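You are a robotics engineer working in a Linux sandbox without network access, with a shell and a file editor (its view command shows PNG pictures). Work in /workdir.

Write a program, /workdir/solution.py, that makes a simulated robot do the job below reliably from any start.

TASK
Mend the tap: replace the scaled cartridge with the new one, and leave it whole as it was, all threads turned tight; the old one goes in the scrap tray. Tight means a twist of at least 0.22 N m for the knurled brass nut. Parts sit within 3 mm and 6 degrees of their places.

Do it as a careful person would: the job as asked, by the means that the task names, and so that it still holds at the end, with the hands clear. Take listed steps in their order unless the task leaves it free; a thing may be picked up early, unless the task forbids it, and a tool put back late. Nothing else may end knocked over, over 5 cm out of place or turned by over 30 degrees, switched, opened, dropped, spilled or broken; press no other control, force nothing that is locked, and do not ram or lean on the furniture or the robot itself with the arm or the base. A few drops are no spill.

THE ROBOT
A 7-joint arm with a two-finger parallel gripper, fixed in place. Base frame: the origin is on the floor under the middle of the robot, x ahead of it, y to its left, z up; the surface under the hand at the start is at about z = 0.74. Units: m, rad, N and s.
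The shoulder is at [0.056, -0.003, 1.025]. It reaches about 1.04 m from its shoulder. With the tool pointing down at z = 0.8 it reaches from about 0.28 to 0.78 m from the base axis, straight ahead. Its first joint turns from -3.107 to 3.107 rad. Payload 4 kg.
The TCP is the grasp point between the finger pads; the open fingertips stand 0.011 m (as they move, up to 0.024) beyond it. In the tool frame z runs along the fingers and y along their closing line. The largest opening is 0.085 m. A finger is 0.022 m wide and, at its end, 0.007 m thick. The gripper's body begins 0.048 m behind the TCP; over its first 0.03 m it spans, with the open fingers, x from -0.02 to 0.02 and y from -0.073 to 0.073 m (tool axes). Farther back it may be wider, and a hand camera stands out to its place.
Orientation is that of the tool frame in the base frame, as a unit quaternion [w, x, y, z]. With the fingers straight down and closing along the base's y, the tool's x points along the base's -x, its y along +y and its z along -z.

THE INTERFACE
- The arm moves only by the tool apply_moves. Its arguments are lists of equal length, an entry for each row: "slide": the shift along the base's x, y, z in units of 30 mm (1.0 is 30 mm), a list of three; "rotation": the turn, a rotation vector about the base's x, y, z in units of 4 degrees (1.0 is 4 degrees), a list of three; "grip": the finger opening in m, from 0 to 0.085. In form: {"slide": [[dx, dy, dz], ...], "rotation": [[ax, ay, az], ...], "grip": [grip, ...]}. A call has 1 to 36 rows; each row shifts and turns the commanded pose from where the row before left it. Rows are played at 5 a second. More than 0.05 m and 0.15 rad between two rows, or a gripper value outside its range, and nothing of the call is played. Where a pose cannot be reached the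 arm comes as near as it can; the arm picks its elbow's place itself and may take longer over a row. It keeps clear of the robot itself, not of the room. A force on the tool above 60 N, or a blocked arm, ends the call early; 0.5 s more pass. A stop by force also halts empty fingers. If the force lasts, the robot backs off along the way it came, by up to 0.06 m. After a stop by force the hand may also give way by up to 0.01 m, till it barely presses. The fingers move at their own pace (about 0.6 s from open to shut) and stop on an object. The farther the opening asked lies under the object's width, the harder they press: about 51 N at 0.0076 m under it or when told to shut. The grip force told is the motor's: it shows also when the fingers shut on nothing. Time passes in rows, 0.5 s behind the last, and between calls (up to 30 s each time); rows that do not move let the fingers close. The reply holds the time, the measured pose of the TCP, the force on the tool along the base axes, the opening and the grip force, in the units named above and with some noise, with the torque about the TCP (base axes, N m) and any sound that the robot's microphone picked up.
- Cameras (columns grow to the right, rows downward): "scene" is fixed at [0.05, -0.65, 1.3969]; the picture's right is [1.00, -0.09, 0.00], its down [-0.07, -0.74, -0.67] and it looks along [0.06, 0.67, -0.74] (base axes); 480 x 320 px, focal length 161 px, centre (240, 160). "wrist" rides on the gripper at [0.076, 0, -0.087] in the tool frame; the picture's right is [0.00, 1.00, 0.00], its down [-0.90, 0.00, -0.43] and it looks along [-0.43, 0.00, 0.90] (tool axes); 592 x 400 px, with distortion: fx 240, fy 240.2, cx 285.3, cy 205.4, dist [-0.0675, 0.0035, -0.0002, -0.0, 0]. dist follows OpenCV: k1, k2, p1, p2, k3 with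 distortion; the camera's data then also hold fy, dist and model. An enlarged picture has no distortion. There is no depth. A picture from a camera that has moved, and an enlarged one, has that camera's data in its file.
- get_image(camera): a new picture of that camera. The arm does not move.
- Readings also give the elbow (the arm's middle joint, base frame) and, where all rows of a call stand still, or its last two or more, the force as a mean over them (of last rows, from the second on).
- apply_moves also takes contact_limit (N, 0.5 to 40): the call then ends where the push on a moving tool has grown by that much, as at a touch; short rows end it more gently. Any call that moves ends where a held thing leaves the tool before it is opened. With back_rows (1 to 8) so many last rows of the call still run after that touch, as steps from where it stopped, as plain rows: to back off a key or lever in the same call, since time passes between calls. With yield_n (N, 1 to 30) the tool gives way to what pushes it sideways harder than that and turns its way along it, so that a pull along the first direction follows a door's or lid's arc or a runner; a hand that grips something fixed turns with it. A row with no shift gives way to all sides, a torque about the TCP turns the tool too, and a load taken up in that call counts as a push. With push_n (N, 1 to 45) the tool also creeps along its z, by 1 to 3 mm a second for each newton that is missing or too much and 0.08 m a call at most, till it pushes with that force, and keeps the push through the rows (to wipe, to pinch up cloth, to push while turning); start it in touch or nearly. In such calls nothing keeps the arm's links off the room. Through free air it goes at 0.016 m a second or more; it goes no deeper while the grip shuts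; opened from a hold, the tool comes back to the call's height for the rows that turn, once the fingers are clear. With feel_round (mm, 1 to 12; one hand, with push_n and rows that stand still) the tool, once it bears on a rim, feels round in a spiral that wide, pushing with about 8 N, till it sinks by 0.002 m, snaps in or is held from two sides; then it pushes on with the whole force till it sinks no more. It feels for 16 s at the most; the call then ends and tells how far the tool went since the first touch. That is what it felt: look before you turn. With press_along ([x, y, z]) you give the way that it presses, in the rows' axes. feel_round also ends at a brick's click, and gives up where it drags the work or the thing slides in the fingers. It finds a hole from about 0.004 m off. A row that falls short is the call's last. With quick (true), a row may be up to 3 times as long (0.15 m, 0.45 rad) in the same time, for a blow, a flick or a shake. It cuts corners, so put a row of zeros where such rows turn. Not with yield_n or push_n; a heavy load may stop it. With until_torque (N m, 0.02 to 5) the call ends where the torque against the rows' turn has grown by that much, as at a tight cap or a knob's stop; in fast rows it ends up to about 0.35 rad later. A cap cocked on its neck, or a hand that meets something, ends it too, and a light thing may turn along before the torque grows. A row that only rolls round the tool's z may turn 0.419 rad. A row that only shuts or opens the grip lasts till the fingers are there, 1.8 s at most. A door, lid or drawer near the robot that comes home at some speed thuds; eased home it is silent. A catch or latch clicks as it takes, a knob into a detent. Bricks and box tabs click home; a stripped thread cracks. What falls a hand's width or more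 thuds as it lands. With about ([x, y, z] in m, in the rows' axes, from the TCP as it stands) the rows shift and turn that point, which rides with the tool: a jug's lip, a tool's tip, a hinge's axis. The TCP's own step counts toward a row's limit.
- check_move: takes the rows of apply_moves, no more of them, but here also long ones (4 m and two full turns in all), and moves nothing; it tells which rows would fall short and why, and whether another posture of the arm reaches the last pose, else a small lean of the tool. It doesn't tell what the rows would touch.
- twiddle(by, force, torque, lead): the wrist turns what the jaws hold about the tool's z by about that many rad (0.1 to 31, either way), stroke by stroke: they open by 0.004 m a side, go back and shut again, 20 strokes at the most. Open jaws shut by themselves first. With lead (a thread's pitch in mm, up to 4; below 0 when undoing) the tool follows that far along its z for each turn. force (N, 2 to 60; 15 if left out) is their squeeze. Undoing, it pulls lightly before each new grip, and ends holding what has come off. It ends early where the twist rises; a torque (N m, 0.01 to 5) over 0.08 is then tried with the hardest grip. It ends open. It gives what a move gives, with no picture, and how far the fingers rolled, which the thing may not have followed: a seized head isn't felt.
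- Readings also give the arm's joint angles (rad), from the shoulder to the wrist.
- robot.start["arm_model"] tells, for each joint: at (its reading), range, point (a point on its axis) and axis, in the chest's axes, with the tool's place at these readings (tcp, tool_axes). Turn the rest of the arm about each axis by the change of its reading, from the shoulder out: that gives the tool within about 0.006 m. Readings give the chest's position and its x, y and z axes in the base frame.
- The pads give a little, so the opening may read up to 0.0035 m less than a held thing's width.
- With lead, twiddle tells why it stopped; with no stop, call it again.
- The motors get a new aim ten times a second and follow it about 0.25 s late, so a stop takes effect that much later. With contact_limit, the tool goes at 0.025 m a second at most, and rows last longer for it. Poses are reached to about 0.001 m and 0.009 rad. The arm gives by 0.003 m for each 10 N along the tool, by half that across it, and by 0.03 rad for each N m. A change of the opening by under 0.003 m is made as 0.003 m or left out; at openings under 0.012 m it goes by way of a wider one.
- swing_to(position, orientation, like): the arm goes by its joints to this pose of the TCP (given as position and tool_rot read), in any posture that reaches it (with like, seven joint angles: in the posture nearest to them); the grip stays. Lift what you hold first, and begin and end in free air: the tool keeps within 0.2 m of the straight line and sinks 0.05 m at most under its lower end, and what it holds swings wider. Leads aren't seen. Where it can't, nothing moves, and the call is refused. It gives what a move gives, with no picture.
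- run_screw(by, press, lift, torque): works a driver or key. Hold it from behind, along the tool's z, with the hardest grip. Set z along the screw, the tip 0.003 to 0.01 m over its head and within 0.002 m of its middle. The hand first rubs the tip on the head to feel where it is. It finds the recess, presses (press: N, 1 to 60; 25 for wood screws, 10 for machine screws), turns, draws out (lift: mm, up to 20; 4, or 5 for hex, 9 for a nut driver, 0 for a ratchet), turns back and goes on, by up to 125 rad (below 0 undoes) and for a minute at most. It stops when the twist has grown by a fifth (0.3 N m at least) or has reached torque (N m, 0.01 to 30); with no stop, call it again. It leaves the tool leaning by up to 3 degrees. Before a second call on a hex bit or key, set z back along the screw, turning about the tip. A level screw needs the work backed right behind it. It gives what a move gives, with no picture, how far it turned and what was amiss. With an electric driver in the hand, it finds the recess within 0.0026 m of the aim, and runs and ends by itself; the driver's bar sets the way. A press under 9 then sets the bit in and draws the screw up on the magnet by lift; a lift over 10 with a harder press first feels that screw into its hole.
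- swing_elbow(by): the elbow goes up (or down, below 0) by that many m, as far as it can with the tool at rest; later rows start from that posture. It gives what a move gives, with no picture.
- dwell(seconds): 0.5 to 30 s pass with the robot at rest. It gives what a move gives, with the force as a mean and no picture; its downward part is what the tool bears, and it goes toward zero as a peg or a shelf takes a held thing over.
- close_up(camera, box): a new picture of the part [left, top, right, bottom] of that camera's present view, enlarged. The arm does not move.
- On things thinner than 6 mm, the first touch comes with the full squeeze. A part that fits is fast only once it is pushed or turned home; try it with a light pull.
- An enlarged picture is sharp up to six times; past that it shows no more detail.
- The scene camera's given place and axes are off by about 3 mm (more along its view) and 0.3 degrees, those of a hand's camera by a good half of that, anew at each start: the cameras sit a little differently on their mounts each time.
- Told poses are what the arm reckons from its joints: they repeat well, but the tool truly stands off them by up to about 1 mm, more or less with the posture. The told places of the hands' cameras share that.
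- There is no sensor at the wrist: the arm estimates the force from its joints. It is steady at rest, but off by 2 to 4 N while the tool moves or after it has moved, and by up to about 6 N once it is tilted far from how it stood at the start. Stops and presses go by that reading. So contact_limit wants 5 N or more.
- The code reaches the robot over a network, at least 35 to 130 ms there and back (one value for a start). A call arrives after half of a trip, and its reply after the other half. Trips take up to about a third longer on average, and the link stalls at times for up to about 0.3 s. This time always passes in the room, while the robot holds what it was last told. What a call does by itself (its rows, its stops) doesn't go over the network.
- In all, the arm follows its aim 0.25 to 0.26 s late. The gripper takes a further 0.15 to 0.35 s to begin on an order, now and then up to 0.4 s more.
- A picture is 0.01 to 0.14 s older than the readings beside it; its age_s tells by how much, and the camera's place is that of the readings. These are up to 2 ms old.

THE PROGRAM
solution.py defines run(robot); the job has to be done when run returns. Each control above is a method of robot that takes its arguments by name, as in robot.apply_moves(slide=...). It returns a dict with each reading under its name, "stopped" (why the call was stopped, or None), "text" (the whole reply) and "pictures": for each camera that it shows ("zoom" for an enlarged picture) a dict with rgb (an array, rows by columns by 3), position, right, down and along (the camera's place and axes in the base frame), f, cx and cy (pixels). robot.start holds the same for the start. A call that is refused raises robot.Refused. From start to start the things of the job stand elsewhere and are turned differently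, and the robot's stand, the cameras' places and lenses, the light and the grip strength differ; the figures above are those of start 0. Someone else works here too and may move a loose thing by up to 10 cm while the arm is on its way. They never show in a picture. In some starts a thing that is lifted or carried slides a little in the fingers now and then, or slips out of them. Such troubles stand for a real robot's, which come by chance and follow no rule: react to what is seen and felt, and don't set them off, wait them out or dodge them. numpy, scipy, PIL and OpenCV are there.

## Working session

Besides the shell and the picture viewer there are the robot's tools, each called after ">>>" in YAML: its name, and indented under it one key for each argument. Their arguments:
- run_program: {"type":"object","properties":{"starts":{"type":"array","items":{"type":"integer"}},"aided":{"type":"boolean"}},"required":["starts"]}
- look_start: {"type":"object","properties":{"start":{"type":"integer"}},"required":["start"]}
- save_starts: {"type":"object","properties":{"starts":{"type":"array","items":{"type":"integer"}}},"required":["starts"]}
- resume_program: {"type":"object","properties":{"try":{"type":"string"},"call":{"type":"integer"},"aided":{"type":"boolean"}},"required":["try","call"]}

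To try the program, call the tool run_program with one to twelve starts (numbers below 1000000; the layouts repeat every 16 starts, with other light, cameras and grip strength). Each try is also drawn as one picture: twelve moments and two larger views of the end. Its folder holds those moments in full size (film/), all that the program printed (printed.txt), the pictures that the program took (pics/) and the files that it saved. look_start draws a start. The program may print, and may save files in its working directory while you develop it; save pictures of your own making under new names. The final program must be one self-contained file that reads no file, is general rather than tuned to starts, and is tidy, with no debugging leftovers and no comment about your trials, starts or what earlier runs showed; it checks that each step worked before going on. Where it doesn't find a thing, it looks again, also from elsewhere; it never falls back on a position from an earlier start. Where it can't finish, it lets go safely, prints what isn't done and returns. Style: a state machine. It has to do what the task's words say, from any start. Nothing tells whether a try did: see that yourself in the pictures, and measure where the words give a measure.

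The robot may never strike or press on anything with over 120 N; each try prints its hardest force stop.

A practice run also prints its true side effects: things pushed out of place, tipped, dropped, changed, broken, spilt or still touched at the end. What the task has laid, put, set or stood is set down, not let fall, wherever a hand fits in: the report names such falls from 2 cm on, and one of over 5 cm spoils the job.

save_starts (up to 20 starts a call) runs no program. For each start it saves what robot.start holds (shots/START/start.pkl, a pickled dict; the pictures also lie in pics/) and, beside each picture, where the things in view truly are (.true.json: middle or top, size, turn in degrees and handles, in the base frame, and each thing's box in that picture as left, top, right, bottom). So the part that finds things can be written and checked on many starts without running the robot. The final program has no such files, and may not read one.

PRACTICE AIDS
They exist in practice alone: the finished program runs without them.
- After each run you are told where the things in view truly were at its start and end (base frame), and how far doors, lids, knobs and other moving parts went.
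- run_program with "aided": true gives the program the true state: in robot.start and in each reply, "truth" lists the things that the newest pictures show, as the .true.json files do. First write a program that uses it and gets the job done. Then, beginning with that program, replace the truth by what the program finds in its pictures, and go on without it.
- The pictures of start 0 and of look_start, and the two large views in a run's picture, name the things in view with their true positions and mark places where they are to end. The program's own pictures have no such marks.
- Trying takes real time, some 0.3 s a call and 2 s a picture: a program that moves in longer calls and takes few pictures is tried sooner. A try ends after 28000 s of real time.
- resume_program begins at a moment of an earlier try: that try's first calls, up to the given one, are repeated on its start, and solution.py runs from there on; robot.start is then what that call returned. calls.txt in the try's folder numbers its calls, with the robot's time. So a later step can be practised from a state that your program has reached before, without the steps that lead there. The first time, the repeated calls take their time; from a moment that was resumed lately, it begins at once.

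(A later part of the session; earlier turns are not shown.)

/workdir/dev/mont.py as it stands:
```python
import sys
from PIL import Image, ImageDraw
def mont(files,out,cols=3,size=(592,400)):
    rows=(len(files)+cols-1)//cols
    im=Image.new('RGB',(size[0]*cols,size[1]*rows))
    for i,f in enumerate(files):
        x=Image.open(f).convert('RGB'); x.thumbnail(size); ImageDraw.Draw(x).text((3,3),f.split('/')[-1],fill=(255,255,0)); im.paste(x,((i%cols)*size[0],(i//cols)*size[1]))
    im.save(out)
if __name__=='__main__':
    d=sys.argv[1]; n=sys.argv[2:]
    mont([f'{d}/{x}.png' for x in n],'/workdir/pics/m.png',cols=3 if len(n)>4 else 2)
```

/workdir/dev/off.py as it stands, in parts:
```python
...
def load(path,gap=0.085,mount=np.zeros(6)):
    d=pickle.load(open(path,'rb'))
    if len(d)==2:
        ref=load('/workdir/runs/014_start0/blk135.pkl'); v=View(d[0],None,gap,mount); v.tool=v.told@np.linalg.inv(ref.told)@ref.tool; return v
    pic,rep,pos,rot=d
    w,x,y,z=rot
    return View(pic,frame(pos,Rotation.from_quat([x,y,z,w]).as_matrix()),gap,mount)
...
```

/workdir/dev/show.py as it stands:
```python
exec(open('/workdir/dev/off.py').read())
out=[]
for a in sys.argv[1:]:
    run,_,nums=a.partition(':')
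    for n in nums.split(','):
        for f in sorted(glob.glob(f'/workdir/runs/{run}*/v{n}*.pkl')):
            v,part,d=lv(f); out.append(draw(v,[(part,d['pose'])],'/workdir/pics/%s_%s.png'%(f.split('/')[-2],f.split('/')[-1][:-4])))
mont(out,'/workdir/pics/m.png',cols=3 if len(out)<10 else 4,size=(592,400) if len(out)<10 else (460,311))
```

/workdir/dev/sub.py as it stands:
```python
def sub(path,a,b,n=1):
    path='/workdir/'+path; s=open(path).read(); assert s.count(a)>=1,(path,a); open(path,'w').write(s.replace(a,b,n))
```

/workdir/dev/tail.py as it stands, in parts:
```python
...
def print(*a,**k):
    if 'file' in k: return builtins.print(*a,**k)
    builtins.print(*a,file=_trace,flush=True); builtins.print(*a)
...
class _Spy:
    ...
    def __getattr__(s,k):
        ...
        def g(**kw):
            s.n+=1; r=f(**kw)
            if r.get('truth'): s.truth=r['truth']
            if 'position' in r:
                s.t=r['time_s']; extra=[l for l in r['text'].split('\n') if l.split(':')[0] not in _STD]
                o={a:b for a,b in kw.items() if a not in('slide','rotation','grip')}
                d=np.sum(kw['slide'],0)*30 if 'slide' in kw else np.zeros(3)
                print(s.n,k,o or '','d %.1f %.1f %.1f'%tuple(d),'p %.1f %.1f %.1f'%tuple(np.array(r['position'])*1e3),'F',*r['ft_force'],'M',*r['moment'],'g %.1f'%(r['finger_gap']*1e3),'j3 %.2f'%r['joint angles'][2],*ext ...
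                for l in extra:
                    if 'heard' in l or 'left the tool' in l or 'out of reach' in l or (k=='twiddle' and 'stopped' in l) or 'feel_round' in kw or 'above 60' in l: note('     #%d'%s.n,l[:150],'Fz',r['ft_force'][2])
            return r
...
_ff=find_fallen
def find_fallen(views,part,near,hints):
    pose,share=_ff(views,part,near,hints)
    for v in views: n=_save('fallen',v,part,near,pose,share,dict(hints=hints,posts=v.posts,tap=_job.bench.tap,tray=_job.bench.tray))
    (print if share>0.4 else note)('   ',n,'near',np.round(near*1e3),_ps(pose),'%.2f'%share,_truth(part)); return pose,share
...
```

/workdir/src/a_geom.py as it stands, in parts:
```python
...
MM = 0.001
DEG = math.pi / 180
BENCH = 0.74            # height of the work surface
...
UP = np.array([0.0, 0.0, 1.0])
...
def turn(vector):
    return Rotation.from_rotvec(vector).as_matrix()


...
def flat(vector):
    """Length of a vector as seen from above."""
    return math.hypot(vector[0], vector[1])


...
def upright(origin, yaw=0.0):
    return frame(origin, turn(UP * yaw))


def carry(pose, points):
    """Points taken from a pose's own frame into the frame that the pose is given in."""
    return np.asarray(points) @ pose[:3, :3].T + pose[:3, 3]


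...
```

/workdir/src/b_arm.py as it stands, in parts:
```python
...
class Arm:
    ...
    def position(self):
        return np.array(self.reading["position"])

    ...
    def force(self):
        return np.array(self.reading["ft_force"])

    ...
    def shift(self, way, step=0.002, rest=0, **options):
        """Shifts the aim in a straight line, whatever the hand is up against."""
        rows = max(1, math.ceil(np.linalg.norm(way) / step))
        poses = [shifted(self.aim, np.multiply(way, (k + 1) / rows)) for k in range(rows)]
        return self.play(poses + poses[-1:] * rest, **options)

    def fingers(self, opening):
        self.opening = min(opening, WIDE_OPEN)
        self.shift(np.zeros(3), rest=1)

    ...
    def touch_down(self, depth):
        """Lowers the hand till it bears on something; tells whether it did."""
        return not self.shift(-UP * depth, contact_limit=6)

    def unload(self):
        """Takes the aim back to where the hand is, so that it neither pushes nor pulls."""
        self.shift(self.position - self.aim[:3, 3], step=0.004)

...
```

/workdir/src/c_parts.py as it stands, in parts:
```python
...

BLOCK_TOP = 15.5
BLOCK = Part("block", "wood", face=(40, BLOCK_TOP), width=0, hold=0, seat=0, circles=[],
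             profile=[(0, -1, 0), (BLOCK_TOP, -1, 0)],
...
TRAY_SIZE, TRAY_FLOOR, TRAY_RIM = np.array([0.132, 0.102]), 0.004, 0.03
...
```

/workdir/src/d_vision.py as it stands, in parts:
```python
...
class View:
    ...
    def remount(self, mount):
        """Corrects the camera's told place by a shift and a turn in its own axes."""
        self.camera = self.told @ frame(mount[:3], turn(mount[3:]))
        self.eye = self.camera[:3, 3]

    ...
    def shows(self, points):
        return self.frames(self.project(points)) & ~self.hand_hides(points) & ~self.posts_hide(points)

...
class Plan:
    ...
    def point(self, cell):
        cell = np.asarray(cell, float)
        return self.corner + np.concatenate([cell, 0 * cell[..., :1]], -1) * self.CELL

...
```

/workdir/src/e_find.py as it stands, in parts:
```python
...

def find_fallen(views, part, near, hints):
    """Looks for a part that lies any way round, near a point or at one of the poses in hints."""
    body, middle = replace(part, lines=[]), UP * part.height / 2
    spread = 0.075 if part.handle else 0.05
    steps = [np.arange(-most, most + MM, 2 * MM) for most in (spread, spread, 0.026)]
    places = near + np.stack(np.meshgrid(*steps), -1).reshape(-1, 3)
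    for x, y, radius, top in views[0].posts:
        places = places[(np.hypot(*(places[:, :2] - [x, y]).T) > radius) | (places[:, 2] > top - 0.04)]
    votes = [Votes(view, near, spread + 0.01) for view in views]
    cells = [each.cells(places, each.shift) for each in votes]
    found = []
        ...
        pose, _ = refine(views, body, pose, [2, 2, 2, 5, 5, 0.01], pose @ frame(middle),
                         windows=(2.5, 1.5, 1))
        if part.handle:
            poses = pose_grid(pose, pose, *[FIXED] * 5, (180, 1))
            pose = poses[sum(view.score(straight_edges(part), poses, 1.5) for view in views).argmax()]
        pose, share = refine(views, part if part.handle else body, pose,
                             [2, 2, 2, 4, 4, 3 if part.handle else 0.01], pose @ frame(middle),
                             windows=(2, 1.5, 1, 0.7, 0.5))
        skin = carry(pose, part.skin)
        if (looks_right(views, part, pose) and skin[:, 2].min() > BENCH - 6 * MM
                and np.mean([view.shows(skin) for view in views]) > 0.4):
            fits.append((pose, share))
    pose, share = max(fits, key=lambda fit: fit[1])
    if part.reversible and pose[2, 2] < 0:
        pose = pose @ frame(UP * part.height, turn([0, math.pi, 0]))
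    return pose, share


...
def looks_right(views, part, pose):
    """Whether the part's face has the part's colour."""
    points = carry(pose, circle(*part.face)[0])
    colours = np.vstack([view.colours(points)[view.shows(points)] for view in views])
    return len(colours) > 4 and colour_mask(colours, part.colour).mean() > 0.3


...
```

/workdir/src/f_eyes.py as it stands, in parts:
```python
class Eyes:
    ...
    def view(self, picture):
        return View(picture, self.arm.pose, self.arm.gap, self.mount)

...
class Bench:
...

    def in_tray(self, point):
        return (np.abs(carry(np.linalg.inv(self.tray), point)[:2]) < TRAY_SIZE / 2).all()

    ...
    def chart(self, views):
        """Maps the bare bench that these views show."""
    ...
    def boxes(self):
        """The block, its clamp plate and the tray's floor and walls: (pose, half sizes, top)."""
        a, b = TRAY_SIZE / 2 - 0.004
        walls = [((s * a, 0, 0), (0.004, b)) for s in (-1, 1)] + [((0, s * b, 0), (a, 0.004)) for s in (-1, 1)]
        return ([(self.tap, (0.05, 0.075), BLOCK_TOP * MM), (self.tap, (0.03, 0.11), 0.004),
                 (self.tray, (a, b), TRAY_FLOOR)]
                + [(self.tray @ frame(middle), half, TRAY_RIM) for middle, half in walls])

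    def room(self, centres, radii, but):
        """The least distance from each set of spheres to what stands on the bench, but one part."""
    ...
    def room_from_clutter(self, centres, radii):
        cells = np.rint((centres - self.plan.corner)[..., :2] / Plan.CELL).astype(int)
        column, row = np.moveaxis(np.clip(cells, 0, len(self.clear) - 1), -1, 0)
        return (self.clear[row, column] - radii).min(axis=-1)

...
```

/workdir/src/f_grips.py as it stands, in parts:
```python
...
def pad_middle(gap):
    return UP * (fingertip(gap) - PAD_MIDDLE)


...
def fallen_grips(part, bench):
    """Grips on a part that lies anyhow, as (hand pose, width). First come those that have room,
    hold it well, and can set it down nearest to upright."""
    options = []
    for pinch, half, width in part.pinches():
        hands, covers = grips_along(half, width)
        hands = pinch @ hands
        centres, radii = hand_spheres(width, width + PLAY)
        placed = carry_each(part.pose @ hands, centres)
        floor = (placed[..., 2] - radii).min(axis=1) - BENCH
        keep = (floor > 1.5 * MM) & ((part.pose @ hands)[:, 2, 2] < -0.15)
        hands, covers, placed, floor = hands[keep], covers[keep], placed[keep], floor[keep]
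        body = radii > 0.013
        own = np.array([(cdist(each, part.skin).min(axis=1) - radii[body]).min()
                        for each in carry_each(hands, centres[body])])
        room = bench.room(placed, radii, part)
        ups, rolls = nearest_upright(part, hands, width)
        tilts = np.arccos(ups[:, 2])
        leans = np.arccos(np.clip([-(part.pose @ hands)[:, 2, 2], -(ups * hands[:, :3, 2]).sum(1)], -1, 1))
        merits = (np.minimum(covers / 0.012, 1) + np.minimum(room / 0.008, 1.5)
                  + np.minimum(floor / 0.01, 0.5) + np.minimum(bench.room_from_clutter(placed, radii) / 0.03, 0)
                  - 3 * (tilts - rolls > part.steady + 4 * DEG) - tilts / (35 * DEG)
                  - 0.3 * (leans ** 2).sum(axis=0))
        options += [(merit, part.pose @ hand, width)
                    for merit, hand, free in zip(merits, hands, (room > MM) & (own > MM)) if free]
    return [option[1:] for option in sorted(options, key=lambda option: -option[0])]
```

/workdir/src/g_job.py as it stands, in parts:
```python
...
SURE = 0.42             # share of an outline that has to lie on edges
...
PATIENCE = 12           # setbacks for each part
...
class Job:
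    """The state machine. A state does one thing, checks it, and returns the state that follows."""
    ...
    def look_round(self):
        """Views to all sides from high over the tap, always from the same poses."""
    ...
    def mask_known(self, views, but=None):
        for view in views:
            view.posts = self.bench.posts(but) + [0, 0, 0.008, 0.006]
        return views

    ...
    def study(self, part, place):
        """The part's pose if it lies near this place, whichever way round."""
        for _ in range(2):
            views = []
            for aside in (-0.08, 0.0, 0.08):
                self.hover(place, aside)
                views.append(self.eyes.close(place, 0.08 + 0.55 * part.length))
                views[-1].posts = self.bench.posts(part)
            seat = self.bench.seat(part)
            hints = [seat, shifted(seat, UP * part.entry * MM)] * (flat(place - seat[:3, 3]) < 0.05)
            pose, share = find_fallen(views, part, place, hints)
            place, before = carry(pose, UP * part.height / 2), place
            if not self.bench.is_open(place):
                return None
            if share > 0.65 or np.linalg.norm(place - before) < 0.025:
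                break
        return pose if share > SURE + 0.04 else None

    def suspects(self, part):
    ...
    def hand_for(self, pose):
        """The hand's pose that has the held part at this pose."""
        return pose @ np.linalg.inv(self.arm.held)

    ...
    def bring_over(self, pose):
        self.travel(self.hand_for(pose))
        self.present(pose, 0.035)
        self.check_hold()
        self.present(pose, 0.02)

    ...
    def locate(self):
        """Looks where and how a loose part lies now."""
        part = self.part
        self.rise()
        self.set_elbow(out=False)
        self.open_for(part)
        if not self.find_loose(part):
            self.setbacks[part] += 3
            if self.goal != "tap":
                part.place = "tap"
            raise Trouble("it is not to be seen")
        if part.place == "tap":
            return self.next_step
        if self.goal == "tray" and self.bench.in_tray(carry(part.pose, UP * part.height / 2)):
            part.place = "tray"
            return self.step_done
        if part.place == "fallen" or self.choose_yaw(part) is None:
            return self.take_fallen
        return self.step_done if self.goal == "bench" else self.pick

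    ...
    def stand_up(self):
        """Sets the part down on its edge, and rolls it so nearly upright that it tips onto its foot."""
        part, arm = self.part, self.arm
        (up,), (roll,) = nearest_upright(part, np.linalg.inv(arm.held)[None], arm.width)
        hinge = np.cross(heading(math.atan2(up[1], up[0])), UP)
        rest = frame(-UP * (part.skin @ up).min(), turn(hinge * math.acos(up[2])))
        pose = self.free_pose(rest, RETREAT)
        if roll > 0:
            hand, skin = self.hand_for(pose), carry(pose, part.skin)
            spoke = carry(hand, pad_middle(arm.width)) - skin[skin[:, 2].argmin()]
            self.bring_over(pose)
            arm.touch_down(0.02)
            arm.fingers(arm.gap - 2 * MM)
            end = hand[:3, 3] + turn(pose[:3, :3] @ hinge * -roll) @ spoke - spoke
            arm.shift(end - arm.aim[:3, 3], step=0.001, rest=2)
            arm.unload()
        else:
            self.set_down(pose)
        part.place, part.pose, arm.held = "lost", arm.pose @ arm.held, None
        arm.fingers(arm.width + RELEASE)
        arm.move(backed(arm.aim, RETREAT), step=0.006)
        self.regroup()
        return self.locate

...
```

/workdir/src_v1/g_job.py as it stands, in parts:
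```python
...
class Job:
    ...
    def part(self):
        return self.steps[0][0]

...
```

```bash
cd /workdir && sed -n 1,60p runs/033_start0/trace.txt | cut -c1-170; sed -n 125,150p runs/033_start0/calls.txt | cut -c1-140; sed -n 165,185p runs/033_start0/log.txt | cut -c1-200 | head -0; grep -n "^1[67][0-9] " runs/033_start0/log.txt | cut -c1-200; ls dev
```

```text
PLAN {('dome', 'bench'): 7, ('dome', 'tap'): 25, ('nut', 'bench'): 15}
survey lever #0 0s
measure_tap lever #6 13s
    tap (452.2 -452.7 740.0) y135.0 t0.0 mount [-2.7  2.9 -2. ] [-0.2   0.11  0.3 ]
map_bench lever #18 34s
    v03_fallen_new near [ 328. -443.  765.] (324.4 -443.3 740.4) y-0.0 t0.3 0.77 T(323 -442 740) y149 t0
    v04_stand_new (324.5 -443.2 740.5) y149.5 t0.0 0.83 T(323 -442 740) y149 t0
    tray (269.1 -577.1 744.0) y45.0 t0.0
grip_fitted lever #40 72s
     #51 heard: pop Fz -1.3
park lever #52 90s
    set down #53 (540.2 -284.7 740.0) y149.3 t0.0 r 0.56 twist 0 lean 42 roll 0
grip_fitted dome #60 105s
     #66 heard: pop Fz -1.1
park dome #67 118s
    set down #68 (588.2 -172.7 740.0) y166.0 t0.0 r 0.56 twist 0 lean 42 roll -0
INJECT ('dome', 'bench') [ 472. -397.  924.]
dome, park: injected slip
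recover dome #70 120s
locate dome #74 130s
    v07_fallen_dome near [ 490. -376.  765.] (450.8 -385.7 773.6) y134.9 t85.7 0.42 T(479 -206 732) y-188 t110
    v10_fallen_dome near [ 437. -372.  775.] (425.8 -426.3 799.4) y-136.4 t131.2 0.39 T(479 -206 732) y-188 t110
    v13_fallen_dome near [ 490. -177.  765.] (459.9 -204.8 771.5) y179.8 t109.9 0.48 T(479 -206 732) y-188 t110
    v16_fallen_dome near [ 478. -207.  765.] (459.9 -204.9 771.2) y170.9 t110.1 0.46 T(479 -206 732) y-188 t110
take_fallen dome #117 202s
    grasp True w 54.0 gap 53.9 twist 31 lean -37 roll 27 pinch [-0.  1. -6.]
stand_up dome #126 229s
    set down #127 (380.2 -284.7 766.1) y23.9 t75.0 r 0.43 twist 0 lean 0 roll -0
    release T(427 -320 740) y58 t180
locate dome #139 259s
    v21_fallen_dome near [ 368. -273.  765.] (423.5 -318.2 778.3) y-38.2 t131.0 0.13 T(427 -320 740) y58 t180
    v24_fallen_dome near [ 412. -309.  766.] (426.5 -320.7 778.2) y180.0 t179.7 0.80 T(427 -320 740) y58 t180
take_fallen dome #158 283s
    grasp True w 54.0 gap 53.7 twist 130 lean -55 roll -0 pinch [ 1. -1.  7.]
stand_up dome #168 313s
    set down #169 (220.2 -412.7 762.6) y66.3 t57.0 r 0.44 twist 45 lean 68 roll -0
    release T(225 -414 733) y-3 t53
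locate dome #181 354s
    v29_fallen_dome near [ 210. -408.  765.] (273.6 -442.5 784.7) y-9.5 t161.6 0.24 T(225 -414 733) y-3 t53
    v32_fallen_dome near [ 268. -442.  767.] (277.1 -442.9 778.5) y69.3 t179.8 0.80 T(225 -414 733) y-3 t53
take_fallen dome #200 377s
    grasp True w 54.0 gap 53.7 twist -136 lean -55 roll -0 pinch [-1.  2.  8.]
stand_up dome #209 407s
    set down #210 (460.2 -156.7 762.6) y-171.6 t57.0 r 0.43 twist -60 lean 68 roll 0
    release T(467 -209 726) y71 t132
locate dome #223 446s
    v37_fallen_dome near [ 460. -147.  765.] (465.7 -200.4 764.1) y-111.2 t6.0 0.39 T(467 -209 726) y71 t132
    v40_fallen_dome near [ 464. -201.  783.] (465.3 -195.1 779.1) y93.1 t132.1 0.61 T(467 -209 726) y71 t132
take_fallen dome #242 469s
dome, take_fallen: the hand has met something
recover dome #248 490s
locate dome #252 500s
    v43_fallen_dome near [ 465. -195.  765.] (465.2 -195.0 778.2) y93.1 t132.0 0.57 T(467 -209 726) y71 t132
take_fallen dome #262 509s
    grasp True w 54.0 gap 53.9 twist 111 lean 53 roll 11 pinch [1. 0. 9.]
stand_up dome #271 538s
    set down #272 (124.2 -492.7 753.5) y5.2 t30.0 r 0.50 twist -75 lean -50 roll 0
    release T(132 -489 737) y-144 t30
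locate dome #284 572s
    v48_fallen_dome near [ 124. -492.  765.] (100.4 -500.5 738.9) y-0.0 t0.2 0.62 T(101 -500 740) y-161 t0
125 224.4 s get_image
126 229.2 s apply_moves
127 230.7 s check_move
128 234.6 s apply_moves
129 237.6 s apply_moves
130 238.6 s apply_moves
131 241.1 s apply_moves
132 242.6 s apply_moves
133 248.0 s apply_moves
134 248.8 s apply_moves
135 248.8 s get_image
136 250.2 s apply_moves
137 254.2 s apply_moves
138 257.4 s apply_moves
139 259.1 s swing_to
140 260.4 s apply_moves
141 262.4 s apply_moves
142 263.6 s dwell
143 263.6 s close_up
144 264.9 s apply_moves
145 266.1 s dwell
146 266.3 s close_up
147 267.4 s apply_moves
148 268.6 s dwell
149 268.7 s close_up
150 276.5 s apply_moves
116:160 apply_moves  d 0.0 0.0 0.0 p 301.9 -318.6 990.6 F 0.7 -0.1 0.7 M -0.15 0.08 -0.18 g 74.8 j3 0.18
117:161 apply_moves  d 124.8 40.7 0.0 p 428.6 -275.7 989.8 F 1.4 -0.9 -0.1 M -0.3 0.17 -0.22 g 74.8 j3 -0.15
118:162 apply_moves  d -2.0 -2.6 0.2 p 426.2 -278.9 991.1 F 1.5 -2.2 0.3 M -0.05 0.19 -0.19 g 74.8 j3 -0.14
119:163 apply_moves  d 0.0 0.0 -140.1 p 426.1 -279.4 850.2 F 3.3 -2.4 -1.3 M -0.07 0.35 -0.26 g 74.8 j3 -0.10
120:164 apply_moves {'contact_limit': 10} d 0.0 0.0 -50.0 p 426.2 -279.6 801.6 F 1.8 0.0 -2.3 M -0.42 0.17 -0.28 g 74.8 j3 -0.07
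121:165 apply_moves {'contact_limit': 10} d -0.1 -32.8 -22.9 p 425.7 -312.3 777.8 F 0.6 0.6 -1.2 M -0.5 0.2 -0.16 g 74.8 j3 -0.04
122:166 apply_moves  d 0.0 0.0 0.0 p 425.6 -312.1 777.7 F -1.3 -0.1 -0.8 M -0.41 0.11 0.09 g 53.7 j3 -0.04
123:168 apply_moves  d 0.0 0.0 213.0 p 425.8 -312.1 991.6 F 1.5 -1.7 -0.5 M -0.08 0.35 -0.23 g 53.7 j3 -0.09
124:170 apply_moves  d -209.8 -99.1 0.0 p 216.0 -410.7 991.7 F 1.8 0.0 -1.1 M -0.19 0.04 -0.05 g 53.7 j3 -0.14
125:171 apply_moves  d 0.0 0.0 -184.9 p 216.3 -410.4 806.9 F 4.8 -0.5 -1.0 M -0.32 0.23 -0.15 g 53.7 j3 -1.11
126:172 apply_moves  d 0.0 0.0 -15.0 p 216.1 -410.2 791.7 F 1.7 0.6 -1.8 M -0.28 -0.1 -0.18 g 53.7 j3 -1.08
127:173 apply_moves {'contact_limit': 6} d 0.0 0.0 -20.0 p 215.7 -410.3 772.3 F 2.6 -0.2 -3.7 M -0.34 -0.24 -0.11 g 53.7 j3 -1.05
128:174 apply_moves  d 0.0 0.0 0.0 p 215.7 -410.4 772.1 F 2.6 -0.1 -3.5 M -0.35 -0.23 -0.11 g 53.7 j3 -1.05
129:175 apply_moves  d -9.9 4.3 -6.5 p 207.8 -405.5 769.5 F 5.6 -1.6 7.2 M -0.15 -0.16 0.06 g 53.7 j3 -1.03
130:176 apply_moves  d 1.0 0.3 5.9 p 206.7 -405.6 770.6 F 3.0 -1.2 0.2 M -0.1 0.08 0.03 g 53.7 j3 -1.03
131:178 apply_moves  d 0.0 0.0 0.0 p 206.3 -405.8 771.1 F 2.7 -1.2 0.5 M -0.04 0.14 0.03 g 63.6 j3 -1.03
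132:179 apply_moves  d -84.9 37.3 37.5 p 121.7 -369.0 809.0 F 3.0 -0.8 -2.2 M -0.15 -0.18 -0.12 g 63.6 j3 -0.94
base.py
build.sh
c0.npy
cfg.py
e1.py
e2.py
e3.py
e4.py
e5.py
e6.py
e7.py
e8.py
fallen.pkl
inj.py
m1.py
m2.py
m3.py
m4.py
m5.py
m6.py
meas.py
model.py
modelconst.py
mont.py
mount0.npy
off.py
pose_023_start2.npy
pose_024_start7.npy
show.py
skip.py
sub.py
t1.py
t10.py
t11.py
t12.py
t13.py
t14.py
t2.py
t3.py
t4.py
t5.py
t6.py
t7.py
t8.py
t9.py
tail.py
```

```bash
cd /workdir && cat dev/skip.py | head -40; cat dev/sub.py dev/off.py dev/t12.py; ls shots | head -30 | tr '\n' ' '; ls runs | tail -40 | tr '\n' ' '
```

```text
_rec=Job.recover
def recover(self):
    part=self.part
    if part.place=='hand' and self.arm.gap<part.width*MM-3.5*MM:
        n=_spy.n; p=self.arm.position-self.bench.tap[:3,3]
        self.arm.held=None; self.open_for(part); self.arm.move(at_height(self.arm.position,BENCH+0.27)); self.hover(self.bench.tap[:3,3]); self.eyes.wide(); t=_truth(part); self.eyes.scene()
        print('DROP',part.name,'goal',self.goal,'#%d'%n,'hand-tap',np.round(p*1e3),'tap',np.round(self.bench.tap[:2,3]*1e3),t or _truth(part))
        part.place='gone'; self.steps=[s for s in self.steps if s[0] is not part]; self.tries=0
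        return self.next_step
    return _rec(self)
Job.recover=recover
def sub(path,a,b,n=1):
    path='/workdir/'+path; s=open(path).read(); assert s.count(a)>=1,(path,a); open(path,'w').write(s.replace(a,b,n))
"""Offline helpers: load the program's source and saved pictures."""
import sys,pickle,json,glob,time,os
from dataclasses import replace
for n in sorted(glob.glob('/workdir/src/[a-y]_*.py')): exec(compile(open(n).read(),n,'exec'))
sys.path.insert(0,'/workdir/dev')
from mont import mont
def load(path,gap=0.085,mount=np.zeros(6)):
    d=pickle.load(open(path,'rb'))
    if len(d)==2:
        ref=load('/workdir/runs/014_start0/blk135.pkl'); v=View(d[0],None,gap,mount); v.tool=v.told@np.linalg.inv(ref.told)@ref.tool; return v
    pic,rep,pos,rot=d
    w,x,y,z=rot
    return View(pic,frame(pos,Rotation.from_quat([x,y,z,w]).as_matrix()),gap,mount)
def draw(view,items,name):
    im=cv2.resize(view.picture['rgb'][:,:,::-1].copy(),None,fx=2,fy=2,interpolation=cv2.INTER_CUBIC)
    for part,pose in items:
        pts,_=view.outline(part,pose)
        for u,v in view.project(carry(pose,pts)): cv2.circle(im,(int(round((u+.5)*2*8-4)),int(round((v+.5)*2*8-4))),14,(0,255,0),-1,cv2.LINE_AA,3)
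    cv2.imwrite(name,im); return name
def ps(pose): return '(%.1f %.1f %.1f) yaw %.1f tilt %.1f'%(*(pose[:3,3]*1e3),yaw_of(pose)/DEG,tilt_of(pose)/DEG)
def rect(v,pose,z,x0,x1,y0,y1,k,name,plane='z'):
    xs=np.arange(x0,x1,1/k); ys=np.arange(y1,y0,-1/k); X,Y=np.meshgrid(xs,ys)
    P=np.stack([X,Y,z+0*X],-1) if plane=='z' else (np.stack([z+0*X,X,Y],-1) if plane=='x' else np.stack([X,z+0*X,Y],-1))
    im=v.colours(carry(pose,P*MM)).astype(np.uint8)[:,:,::-1].copy()
    for x in range(int(np.ceil(x0/5)*5),int(x1),5): cv2.line(im,(int((x-x0)*k),0),(int((x-x0)*k),8),(0,255,0)); cv2.putText(im,str(x),(int((x-x0)*k)-6,20),0,.35,(0,255,0))
    for y in range(int(np.ceil(y0/5)*5),int(y1),5): cv2.line(im,(0,int((y1-y)*k)),(8,int((y1-y)*k)),(0,255,0)); cv2.putText(im,str(y),(10,int((y1-y)*k)+4),0,.35,(0,255,0))
    cv2.imwrite(name,im); return name
PARTS={p.name:p for p in tap_parts()}
def lv(path):
    d=pickle.load(open(path,'rb')); pic=dict(d['picture'],rgb=cv2.imdecode(d['png'],1)[:,:,::-1])
    return View(pic,d['tool'],d['gap'],d['mount']),PARTS[d['part']],d
exec(open('/workdir/dev/off.py').read())
import types
st=pickle.load(open('shots/0/start.pkl','rb')); arm=Arm(types.SimpleNamespace(start=st))
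for fs,pose,sh,neg in pickle.load(open('dev/fallen.pkl','rb')):
    v,part,d=lv(fs[0])
    if 'tap' not in d:
        if '023' not in fs[0]: continue
        run='runs/030_start2'
    else: run=os.path.dirname(fs[0])
    R=[lv(f'{run}/ref_r{k}.pkl') for k in range(3)]
    parts=tap_parts(); b=Bench(parts,arm); b.tap,b.tray=R[0][2]['tap'],R[0][2]['tray']; b.chart([r[0] for r in R])
    part=[p for p in parts if p.name==part.name][0]
    for p in parts[:parts.index(part)+1]: p.place='lost'
    if part.reversible: pose=pose@frame(UP*part.height,turn([0,math.pi,0])) if pose[2,2]<0 else pose
    part.pose=pose; t0=time.time(); G=fallen_grips(part,b); t1=time.time()
    ok=[(k,h,w) for k,(h,w) in enumerate(G[:3000]) if all(map(arm.reaches,[level(backed(h,.04),HIGH),backed(h,.04),h,level(h,HIGH)]))]
    if not ok: print(fs[0][5:-6],len(G),'none'); continue
    k,h,w=ok[0]; (up,),(roll,)=nearest_upright(part,(np.linalg.inv(pose)@h)[None],w); a=hand_angles(h); loc=np.linalg.inv(pose)@h
    c,r=hand_spheres(w,w+PLAY)
    print(fs[0][5:-6],'t%.0f r%.2f'%(tilt_of(pose)/DEG,arm.radius(pose[:3,3])),len(G),'k',k,'w %.0f twist %.0f lean %.0f roll %.0f'%(w*1e3,wrap(a[0]-arm.inward(h[:3,3]))/DEG,a[1]/DEG,a[2]/DEG),'-> tilt %.0f roll %.0f lean %.0f'%(math.acos(up[2])/DEG,roll/DEG,math.acos(min(1,-up@loc[:3,2]))/DEG),'pinch',np.round(carry(loc,UP*(fingertip(w)-PAD_MIDDLE))*1e3),'room %.0f clut %.0f floor %.1f'%(b.room(carry(h,c),r,part)*1e3,b.room_from_clutter(carry(h,c),r)*1e3,((carry(h,c)[:,2]-r).min()-BENCH)*1e3),'%.1fs'%(t1-t0))
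cv2.imwrite('pics/m.png',np.hstack([b.bare*255,np.clip(b.clear*2000,0,255)]).astype(np.uint8))
0 1 10 11 12 13 14 15 2 3 4 5 6 7 8 9 020_start7 020_start8 020_start9 021_start7 022_start1 022_start12 022_start13 022_start14 022_start15 022_start17 022_start18 022_start2 022_start23 022_start24 022_start6 022_start7 023_start2 024_start7 025_start1 026_start1 027_start1 028_start1 029_start0 030_start0 030_start2 030_start3 030_start4 030_start5 030_start8 031_start1 031_start12 031_start7 032_start2 032_start3 032_start5 032_start9 033_start0 033_start3 033_start5 033_start8 
```

```bash
cd /workdir && python3 - <<'EOF'
exec(open('dev/sub.py').read())
# plausibility of poses
sub('src/e_find.py','''def find_fallen(views, part, near, hints):
    """Looks for a part that lies any way round, near a point or at one of the poses in hints."""
''','''def find_fallen(views, part, near, hints, possible):
    """Looks for a part that lies any way round, near a point or at one of the poses in hints.
    possible(part, pose) tells at which poses it can rest."""
''')
sub('src/e_find.py','''        skin = carry(pose, part.skin)
        if (looks_right(views, part, pose) and skin[:, 2].min() > BENCH - 6 * MM
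                and np.mean([view.shows(skin) for view in views]) > 0.4):
''','''        if (looks_right(views, part, pose) and possible(part, pose)
                and np.mean([view.shows(carry(pose, part.skin)) for view in views]) > 0.4):
''')
sub('src/f_eyes.py','''    def in_tray(self, point):
''','''    def bears(self, part, pose):
        """Whether a part can rest at this pose: on top of the tap, or down beside it."""
        local = np.linalg.inv(self.tap) @ pose
        skin, middle = carry(local, part.skin), carry(local, UP * part.height / 2)
        on_block = (np.abs(skin[:, :2]) < BLOCK_SIZE / 2 - 0.005).all(axis=1)
        height = (skin[:, 2] - on_block * BLOCK_TOP * MM).min()
        if height > TRAY_RIM + 0.006:
            return flat(middle) < 0.04 and middle[2] > part.seat * MM + part.height / 2 - 0.008
        return height > -0.006 and np.hypot(*skin[:, :2].T).min() > 0.02

    def is_alone(self, part, pose):
        """Whether there is nothing near a part at this pose that could be mistaken for it."""
        skin = carry(pose, part.skin) * [1, 1, 0]
        return min(self.room(skin, 0, part), self.room_from_clutter(skin, 0)) > 0.02

    def in_tray(self, point):
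''')
sub('src/f_eyes.py','(self.tap, (0.05, 0.075), BLOCK_TOP * MM)','(self.tap, BLOCK_SIZE / 2, BLOCK_TOP * MM)')
sub('src/c_parts.py','BLOCK_TOP = 15.5\n','BLOCK_SIZE, BLOCK_TOP = np.array([0.1, 0.15]), 15.5\n')
sub('src/g_job.py','find_fallen(views, part, place, hints)','find_fallen(views, part, place, hints, self.bench.bears)')
sub('src/g_job.py','''        return pose if share > SURE + 0.04 else None
''','''        return pose if share > SURE + (-0.04 if self.bench.is_alone(part, pose) else 0.04) else None
''')
sub('src/f_grips.py','merits = (np.minimum(covers / 0.012, 1) +','merits = (2.5 * np.minimum(covers / 0.012, 1) +')
# roll
sub('src/g_job.py','''            hand, skin = self.hand_for(pose), carry(pose, part.skin)
            spoke = carry(hand, pad_middle(arm.width)) - skin[skin[:, 2].argmin()]
            self.bring_over(pose)
            arm.touch_down(0.02)
            arm.fingers(arm.gap - 2 * MM)
            end = hand[:3, 3] + turn(pose[:3, :3] @ hinge * -roll) @ spoke - spoke
            arm.shift(end - arm.aim[:3, 3], step=0.001, rest=2)
            arm.unload()
''','''            hand, skin = self.hand_for(pose), carry(pose, part.skin)
            spoke = carry(hand, pad_middle(arm.width)) - skin[skin[:, 2].argmin()]
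            self.bring_over(pose)
            arm.press_to(hand[:3, 3] + turn(pose[:3, :3] @ hinge * -roll) @ spoke - spoke, most=25)
''')
sub('src/b_arm.py','''    def unload(self):
''','''    def press_to(self, point, most):
        """Takes the hand down and on to a point against what holds it back, with at most a force."""
        self.touch_down(self.position[2] - point[2] - 0.004)
        for _ in range(12):
            short = point - self.position
            if np.linalg.norm(short) < 0.8 * MM or np.linalg.norm(self.force) > most:
                break
            self.shift(short * min(1, 0.005 / np.linalg.norm(short)), step=0.001, rest=1)

    def unload(self):
''')
sub('dev/tail.py','''def find_fallen(views,part,near,hints):
    pose,share=_ff(views,part,near,hints)''','''def find_fallen(views,part,near,hints,possible):
    pose,share=_ff(views,part,near,hints,possible)''')
EOF
grep -n "press_to" -B12 -A12 src/g_job.py | sed -n 1,40p
```

```text
619-
620-    def stand_up(self):
621-        """Sets the part down on its edge, and rolls it so nearly upright that it tips onto its foot."""
622-        part, arm = self.part, self.arm
623-        (up,), (roll,) = nearest_upright(part, np.linalg.inv(arm.held)[None], arm.width)
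624-        hinge = np.cross(heading(math.atan2(up[1], up[0])), UP)
625-        rest = frame(-UP * (part.skin @ up).min(), turn(hinge * math.acos(up[2])))
626-        pose = self.free_pose(rest, RETREAT)
627-        if roll > 0:
628-            hand, skin = self.hand_for(pose), carry(pose, part.skin)
629-            spoke = carry(hand, pad_middle(arm.width)) - skin[skin[:, 2].argmin()]
630-            self.bring_over(pose)
631:            arm.press_to(hand[:3, 3] + turn(pose[:3, :3] @ hinge * -roll) @ spoke - spoke, most=25)
632-        else:
633-            self.set_down(pose)
634-        part.place, part.pose, arm.held = "lost", arm.pose @ arm.held, None
635-        arm.fingers(arm.width + RELEASE)
636-        arm.move(backed(arm.aim, RETREAT), step=0.006)
637-        self.regroup()
638-        return self.locate
639-
640-    def give_up(self):
641-        """Sets down what the hand holds, gets clear, and tells what is left undone."""
642-        print("Not done:", ", ".join(f"{part.name} to the {goal}" for part, goal in self.steps))
643-        with contextlib.suppress(Trouble, self.arm.robot.Refused):
```

```bash
cd /workdir && python3 - <<'EOF'
exec(open('dev/sub.py').read())
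sub('src/b_arm.py','self.touch_down(self.position[2] - point[2] - 0.004)','self.touch_down(self.position[2] - point[2])')
sub('src/b_arm.py','''step=0.001, rest=1)

    def unload''','''step=0.001, rest=1)
        self.unload()

    def unload''')
sub('src/g_job.py','''        if self.goal == "tray" and self.bench.in_tray(carry(part.pose, UP * part.height / 2)):
            part.place = "tray"
''','''        if (self.goal == "tray" and self.setbacks[part] > PATIENCE / 2
                and self.bench.in_tray(carry(part.pose, UP * part.height / 2))):
            part.place = "tray"
''')
EOF
grep -n "set down\|v0[0-9]" runs/033_start0/trace.txt | head -5
cat > dev/res.py <<'EOF'
# dev only: goes on from a moment of an earlier try, with the state that the program had then
def run(robot):
    global _spy,_job
    st=pickle.load(open('/workdir/shots/%d/start.pkl'%RES['start'],'rb'))
    _spy=_Spy(robot); now=robot.get_image(camera='wrist')
    _spy.start=dict(st); job=_job=Job(_spy)
    job.arm.reading=robot.dwell(seconds=0.5); job.arm.aim=job.arm.pose; job.arm.opening=job.arm.gap
    job.eyes.mount=np.r_[np.array(RES['mount'][:3])*MM,np.array(RES['mount'][3:])*DEG]; job.eyes.first.remount(job.eyes.mount)
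    job.bench.tap=upright(np.r_[np.array(RES['tap'][:2])*MM,BENCH],RES['tap'][2]*DEG)
    job.bench.tray=upright(np.r_[np.array(RES['tray'][:2])*MM,BENCH+TRAY_FLOOR],RES['tray'][2]*DEG)
    for n,(place,x,y,yaw) in RES['parts'].items():
        p=getattr(job,n); p.place=place; p.pose=upright([x*MM,y*MM,BENCH],yaw*DEG)
    job.steps=job.steps[RES['steps'][0]:RES['steps'][1]]; job.part,job.goal=job.steps[0]
    views=job.look_round(); job.bench.chart(views+[job.eyes.first]); job.reference=job.mask_known(views)
    job.survey=job.next_step
    try: job.run()
    except Exception: traceback.print_exc(file=__import__('sys').stdout)
    print('END %.0fs'%_spy.t,_spy.n,'calls; steps left',len(_job.steps))
RES=dict(start=0,mount=[-2.7,2.9,-2,-0.2,0.11,0.3],tap=[452.2,-452.7,135],tray=[269.1,-577.1,45],parts=dict(new=('bench',324.5,-443.2,149.5),lever=('bench',540.2,-284.7,149.3),dome=('lost',427,-320,0)),steps=(1,2))
EOF
dev/build.sh dev/tail.py dev/res.py
```

```text
6:    v03_fallen_new near [ 328. -443.  765.] (324.4 -443.3 740.4) y-0.0 t0.3 0.77 T(323 -442 740) y149 t0
7:    v04_stand_new (324.5 -443.2 740.5) y149.5 t0.0 0.83 T(323 -442 740) y149 t0
12:    set down #53 (540.2 -284.7 740.0) y149.3 t0.0 r 0.56 twist 0 lean 42 roll 0
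16:    set down #68 (588.2 -172.7 740.0) y166.0 t0.0 r 0.56 twist 0 lean 42 roll -0
21:    v07_fallen_dome near [ 490. -376.  765.] (450.8 -385.7 773.6) y134.9 t85.7 0.42 T(479 -206 732) y-188 t110
1942 solution.py
```

>>> resume_program:
  try: "033_start0"
  call: 139
  aided: true

```text
start 0: the program ran to its end; ended at 383 s after 59 calls; force stops 0; side effects: none; picture: runs/034_start0/film.png
truly, at the start (base frame, m): new cartridge middle [0.323, -0.442, 0.779], turned 59.0 degrees; chrome dome middle [0.453, -0.452, 0.848], turned -135.0 degrees; tap lever middle [0.429, -0.429, 0.886], turned -135.0 degrees; scrap tray top [0.264, -0.582, 0.744], turned -135.0 degrees
truly, at the end (base frame, m): new cartridge middle [0.323, -0.442, 0.779], turned 59.0 degrees; red limit ring middle [0.453, -0.452, 0.863], turned -135.0 degrees; knurled brass nut middle [0.453, -0.452, 0.841], turned -135.0 degrees; chrome dome middle [0.202, -0.408, 0.759], turned 96.0 degrees; tap lever middle [0.511, -0.268, 0.757], turned -120.0 degrees; scaled cartridge middle [0.454, -0.454, 0.847], turned -135.0 degrees; scrap tray top [0.264, -0.582, 0.744], turned -135.0 degrees; scrap tray middle [0.264, -0.582, 0.755], turned -135.0 degrees
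    v03_fallen_dome near [ 427. -320.  765.] (426.6 -320.8 778.2) y180.0 t179.7 0.73 T(427 -320 740) y58 t180
    grasp True w 54.0 gap 53.7 twist 131 lean -55 roll -1 pinch [-1. -1.  9.]
    set down #27 (220.2 -412.7 761.8) y66.1 t54.0 r 0.44 twist 45 lean 71 roll 0
    release T(225 -415 733) y-3 t50
    v08_fallen_dome near [ 212. -409.  765.] (201.7 -408.8 739.1) y0.0 t0.3 0.58 T(202 -408 740) y6 t0
END 383s 57 calls; steps left 0
```

```bash
cd /workdir && grep -E "^(2[7-9]|3[0-9]|4[0-5]) " runs/034_start0/log.txt | cut -c1-200; python3 dev/show.py 034_start0:04,05
```

```text
28 apply_moves  d -210.1 -100.9 0.0 p 217.1 -414.3 990.2 F 2.9 -1.0 -1.7 M -0.21 0.17 -0.06 g 53.7 j3 -0.25
29 apply_moves  d 0.0 0.0 -184.9 p 217.4 -413.9 805.0 F 1.8 -1.8 -1.3 M -0.22 0.04 0.32 g 53.7 j3 -1.10
30 apply_moves  d 0.0 0.0 -15.0 p 218.0 -413.5 789.7 F 2.5 -1.0 -1.7 M -0.25 0.0 0.16 g 53.7 j3 -1.07
31 apply_moves {'contact_limit': 6} d 0.0 0.0 -25.3 p 218.0 -413.3 769.9 F 4.1 -0.4 -0.1 M -0.3 0.11 -0.11 g 53.7 j3 -1.04 stopped in row 13: the force on the tool changed by as much as was asked; the
32 apply_moves  d -4.1 2.0 -2.1 p 214.5 -412.2 769.8 F 5.6 -1.6 5.1 M -0.2 0.03 -0.08 g 53.7 j3 -1.04
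33 apply_moves  d -3.6 2.1 -2.7 p 211.8 -410.1 769.8 F 6.2 -1.7 7.9 M -0.28 -0.19 -0.15 g 53.7 j3 -1.03
34 apply_moves  d -3.1 1.3 -3.7 p 210.3 -408.6 769.6 F 8.4 -5.7 13.8 M -0.34 -0.39 0.08 g 53.7 j3 -1.03
35 apply_moves  d -2.5 0.4 -4.3 p 208.9 -407.7 769.1 F 8.6 -7.8 20.3 M -0.43 -0.72 0.22 g 53.7 j3 -1.03
36 apply_moves  d -1.6 -0.4 -4.7 p 207.0 -406.3 768.2 F 4.6 -4.3 27.3 M -0.47 -0.85 0.3 g 53.7 j3 -1.02
37 apply_moves  d 5.3 0.6 15.9 p 208.3 -408.1 769.1 F 2.8 -0.8 -0.8 M -0.3 -0.25 0.0 g 53.7 j3 -1.03
39 apply_moves  d 0.0 0.0 0.0 p 208.3 -408.1 769.1 F 3.4 -1.0 -2.1 M -0.28 -0.26 0.01 g 64.5 j3 -1.03
40 apply_moves  d -86.5 38.3 32.3 p 122.2 -369.3 801.2 F 1.7 -0.5 -1.6 M -0.37 -0.04 0.08 g 64.5 j3 -0.95
41 apply_moves  d 0.0 0.0 189.5 p 121.8 -368.9 991.8 F 3.4 0.4 -2.1 M -0.42 -0.15 -0.06 g 64.5 j3 -1.32
42 swing_to {'position': [0.1426030505658892, -0.4932462730745537, 1.01], 'orientation': [np.float64(0.0), np.float64(0.7632188746132326), np.float64(-0.6461400385629348), np.float64(0.0)], 'like': [-
43 apply_moves  d 0.0 0.0 0.0 p 143.0 -492.9 1009.9 F 0.2 -1.5 0.1 M 0.22 0.05 -0.02 g 80.3 j3 0.04
44 apply_moves  d 117.3 183.7 -19.9 p 260.1 -309.2 990.1 F 0.7 -1.7 0.3 M 0.14 0.16 -0.22 g 80.3 j3 -0.07
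45 dwell {'seconds': 0.6} d 0.0 0.0 0.0 p 260.1 -309.3 990.0 F 0.7 -2.5 0.2 M 0.22 0.16 -0.17 g 80.3 j3 -0.07
```

View /workdir/pics/m.png

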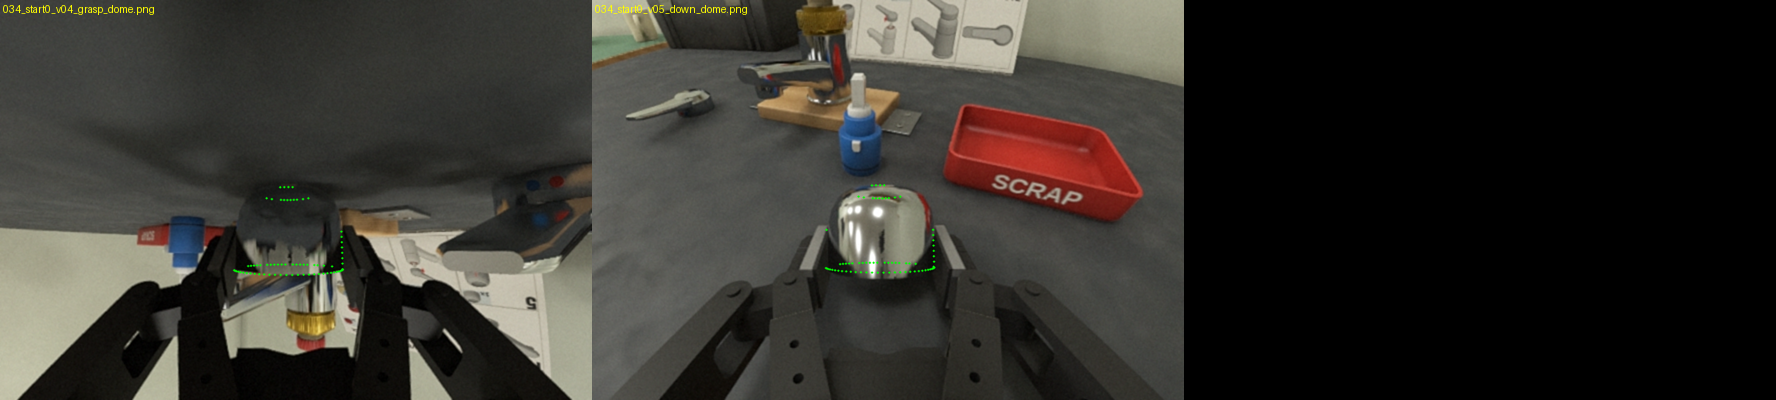

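```bash
cd /workdir && python3 - <<'EOF'
exec(open('dev/sub.py').read())
sub('src/b_arm.py','''        """Takes the hand down and on to a point against what holds it back, with at most a force."""
        self.touch_down(self.position[2] - point[2])
''','''        """Takes the hand to a point against what holds it back, with at most this force."""
''')
sub('src/g_job.py','''            self.bring_over(pose)
            arm.press_to(hand[:3, 3] + turn(pose[:3, :3] @ hinge * -roll) @ spoke - spoke, most=25)
''','''            end = hand[:3, 3] + turn(pose[:3, :3] @ hinge * -roll) @ spoke - spoke
            self.bring_over(pose)
            arm.touch_down(arm.position[2] - end[2])
            arm.fingers(arm.gap - 1.5 * MM)
            arm.press_to(end, most=25)
''')
sub('dev/tail.py',"'g %.1f'%(r['finger_gap']*1e3),","'g %.1f %.0fN'%(r['finger_gap']*1e3,r['grasp_force']),")
EOF
dev/build.sh dev/tail.py dev/res.py
```

```text
1944 solution.py
```

>>> resume_program:
  try: "033_start0"
  call: 139
  aided: true

```text
start 0: the program ran to its end; ended at 1311 s after 499 calls; force stops 0; side effects: none; picture: runs/035_start0/film.png
truly, at the start (base frame, m): new cartridge middle [0.323, -0.442, 0.779], turned 59.0 degrees; chrome dome middle [0.453, -0.452, 0.848], turned -135.0 degrees; tap lever middle [0.429, -0.429, 0.886], turned -135.0 degrees; scrap tray top [0.264, -0.582, 0.744], turned -135.0 degrees
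truly, at the end (base frame, m): new cartridge middle [0.33, -0.442, 0.779], turned 66.0 degrees; red limit ring middle [0.453, -0.452, 0.863], turned -135.0 degrees; knurled brass nut middle [0.453, -0.452, 0.841], turned -135.0 degrees; chrome dome middle [-0.043, -0.484, 0.76], turned 132.0 degrees; tap lever middle [0.511, -0.269, 0.757], turned -116.0 degrees; scaled cartridge middle [0.454, -0.454, 0.847], turned -135.0 degrees; scrap tray top [0.264, -0.582, 0.744], turned -135.0 degrees; scrap tray middle [0.264, -0.582, 0.755], turned -135.0 degrees
truly, parts that move: plumbing tool box lid turns from 0 (shut) to 105 (open) degrees: -0 at the start, -0 to -0 on the way, -0 at the end
#116 (620.2 -236.7 764.7) y-80.7 t66.0 r 0.61 twist -90 lean -49 roll -0
    release T(647 -174 740) y-90 t180
    v30_fallen_dome near [ 636. -197.  765.] (647.0 -174.6 778.0) y180.0 t179.5 0.74 T(647 -174 740) y-90 t180
    grasp True w 54.0 gap 53.9 twist -148 lean -55 roll -0 pinch [1. 1. 8.]
    set down #177 (124.2 -492.7 761.8) y76.6 t54.0 r 0.50 twist -45 lean 71 roll 0
    release T(101 -561 740) y-112 t180
    v38_fallen_dome near [ 106. -517.  767.] (100.1 -561.4 778.0) y-77.1 t179.7 0.79 T(101 -561 740) y-112 t180
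    grasp True w 54.0 gap 53.7 twist 143 lean -55 roll -1 pinch [ 1. -1.  7.]
    set down #221 (284.2 -332.7 761.8) y-176.0 t54.0 r 0.40 twist -60 lean 71 roll 0
    release T(251 -397 740) y75 t180
    v46_fallen_dome near [ 239. -351.  780.] (250.5 -397.7 778.2) y-77.1 t179.8 0.81 T(251 -397 740) y75 t180
    grasp True w 54.0 gap 53.9 twist -117 lean -55 roll -0 pinch [-1. -1.  8.]
    set down #267 (460.2 -140.7 761.8) y1.6 t54.0 r 0.42 twist -60 lean 71 roll 0
    release T(484 -210 740) y-189 t180
    v54_fallen_dome near [ 459. -178.  762.] (483.7 -210.3 778.0) y-25.7 t179.7 0.72 T(484 -210 740) y-189 t180
    grasp True w 54.0 gap 53.7 twist -73 lean -50 roll 0 pinch [-1.  1.  3.]
    set down #311 (556.2 -172.7 764.0) y32.9 t63.0 r 0.53 twist -45 lean 67 roll -0
    release T(586 -241 740) y-151 t180
    v62_fallen_dome near [ 579. -216.  783.] (585.6 -241.5 778.3) y-180.0 t179.9 0.74 T(586 -241 740) y-151 t180
    grasp True w 54.0 gap 53.9 twist 129 lean -55 roll -0 pinch [-1. -1.  7.]
    set down #355 (76.2 -604.7 762.6) y-20.1 t57.0 r 0.60 twist -30 lean 68 roll 0
    release T(32 -664 740) y-26 t180
    v70_fallen_dome near [  33. -648.  762.] (31.1 -664.5 777.9) y180.0 t179.8 0.74 T(32 -664 740) y-26 t180
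    grasp True w 54.0 gap 53.9 twist 152 lean -55 roll -0 pinch [-1.  1.  7.]
    set down #400 (652.2 -124.7 761.8) y29.1 t54.0 r 0.61 twist -30 lean 71 roll 0
    release T(712 -172 740) y-122 t180
    v78_fallen_dome near [ 695. -169.  766.] (711.7 -172.2 778.0) y180.0 t179.8 0.75 T(712 -172 740) y-122 t180
    grasp True w 54.0 gap 53.9 twist 149 lean -55 roll 0 pinch [-1. -1.  8.]
    set down #443 (28.2 -460.7 761.8) y-18.1 t54.0 r 0.46 twist -45 lean 71 roll -0
    release T(-43 -484 740) y42 t180
    v89_fallen_dome near [ 418. -363.  765.] (449.4 -383.0 768.8) y-45.0 t96.9 0.60 T(-43 -484 740) y42 t180
dome, take_fallen: the hand cannot get at it
Not done: dome to the bench
END 1311s 497 calls; steps left 1
```

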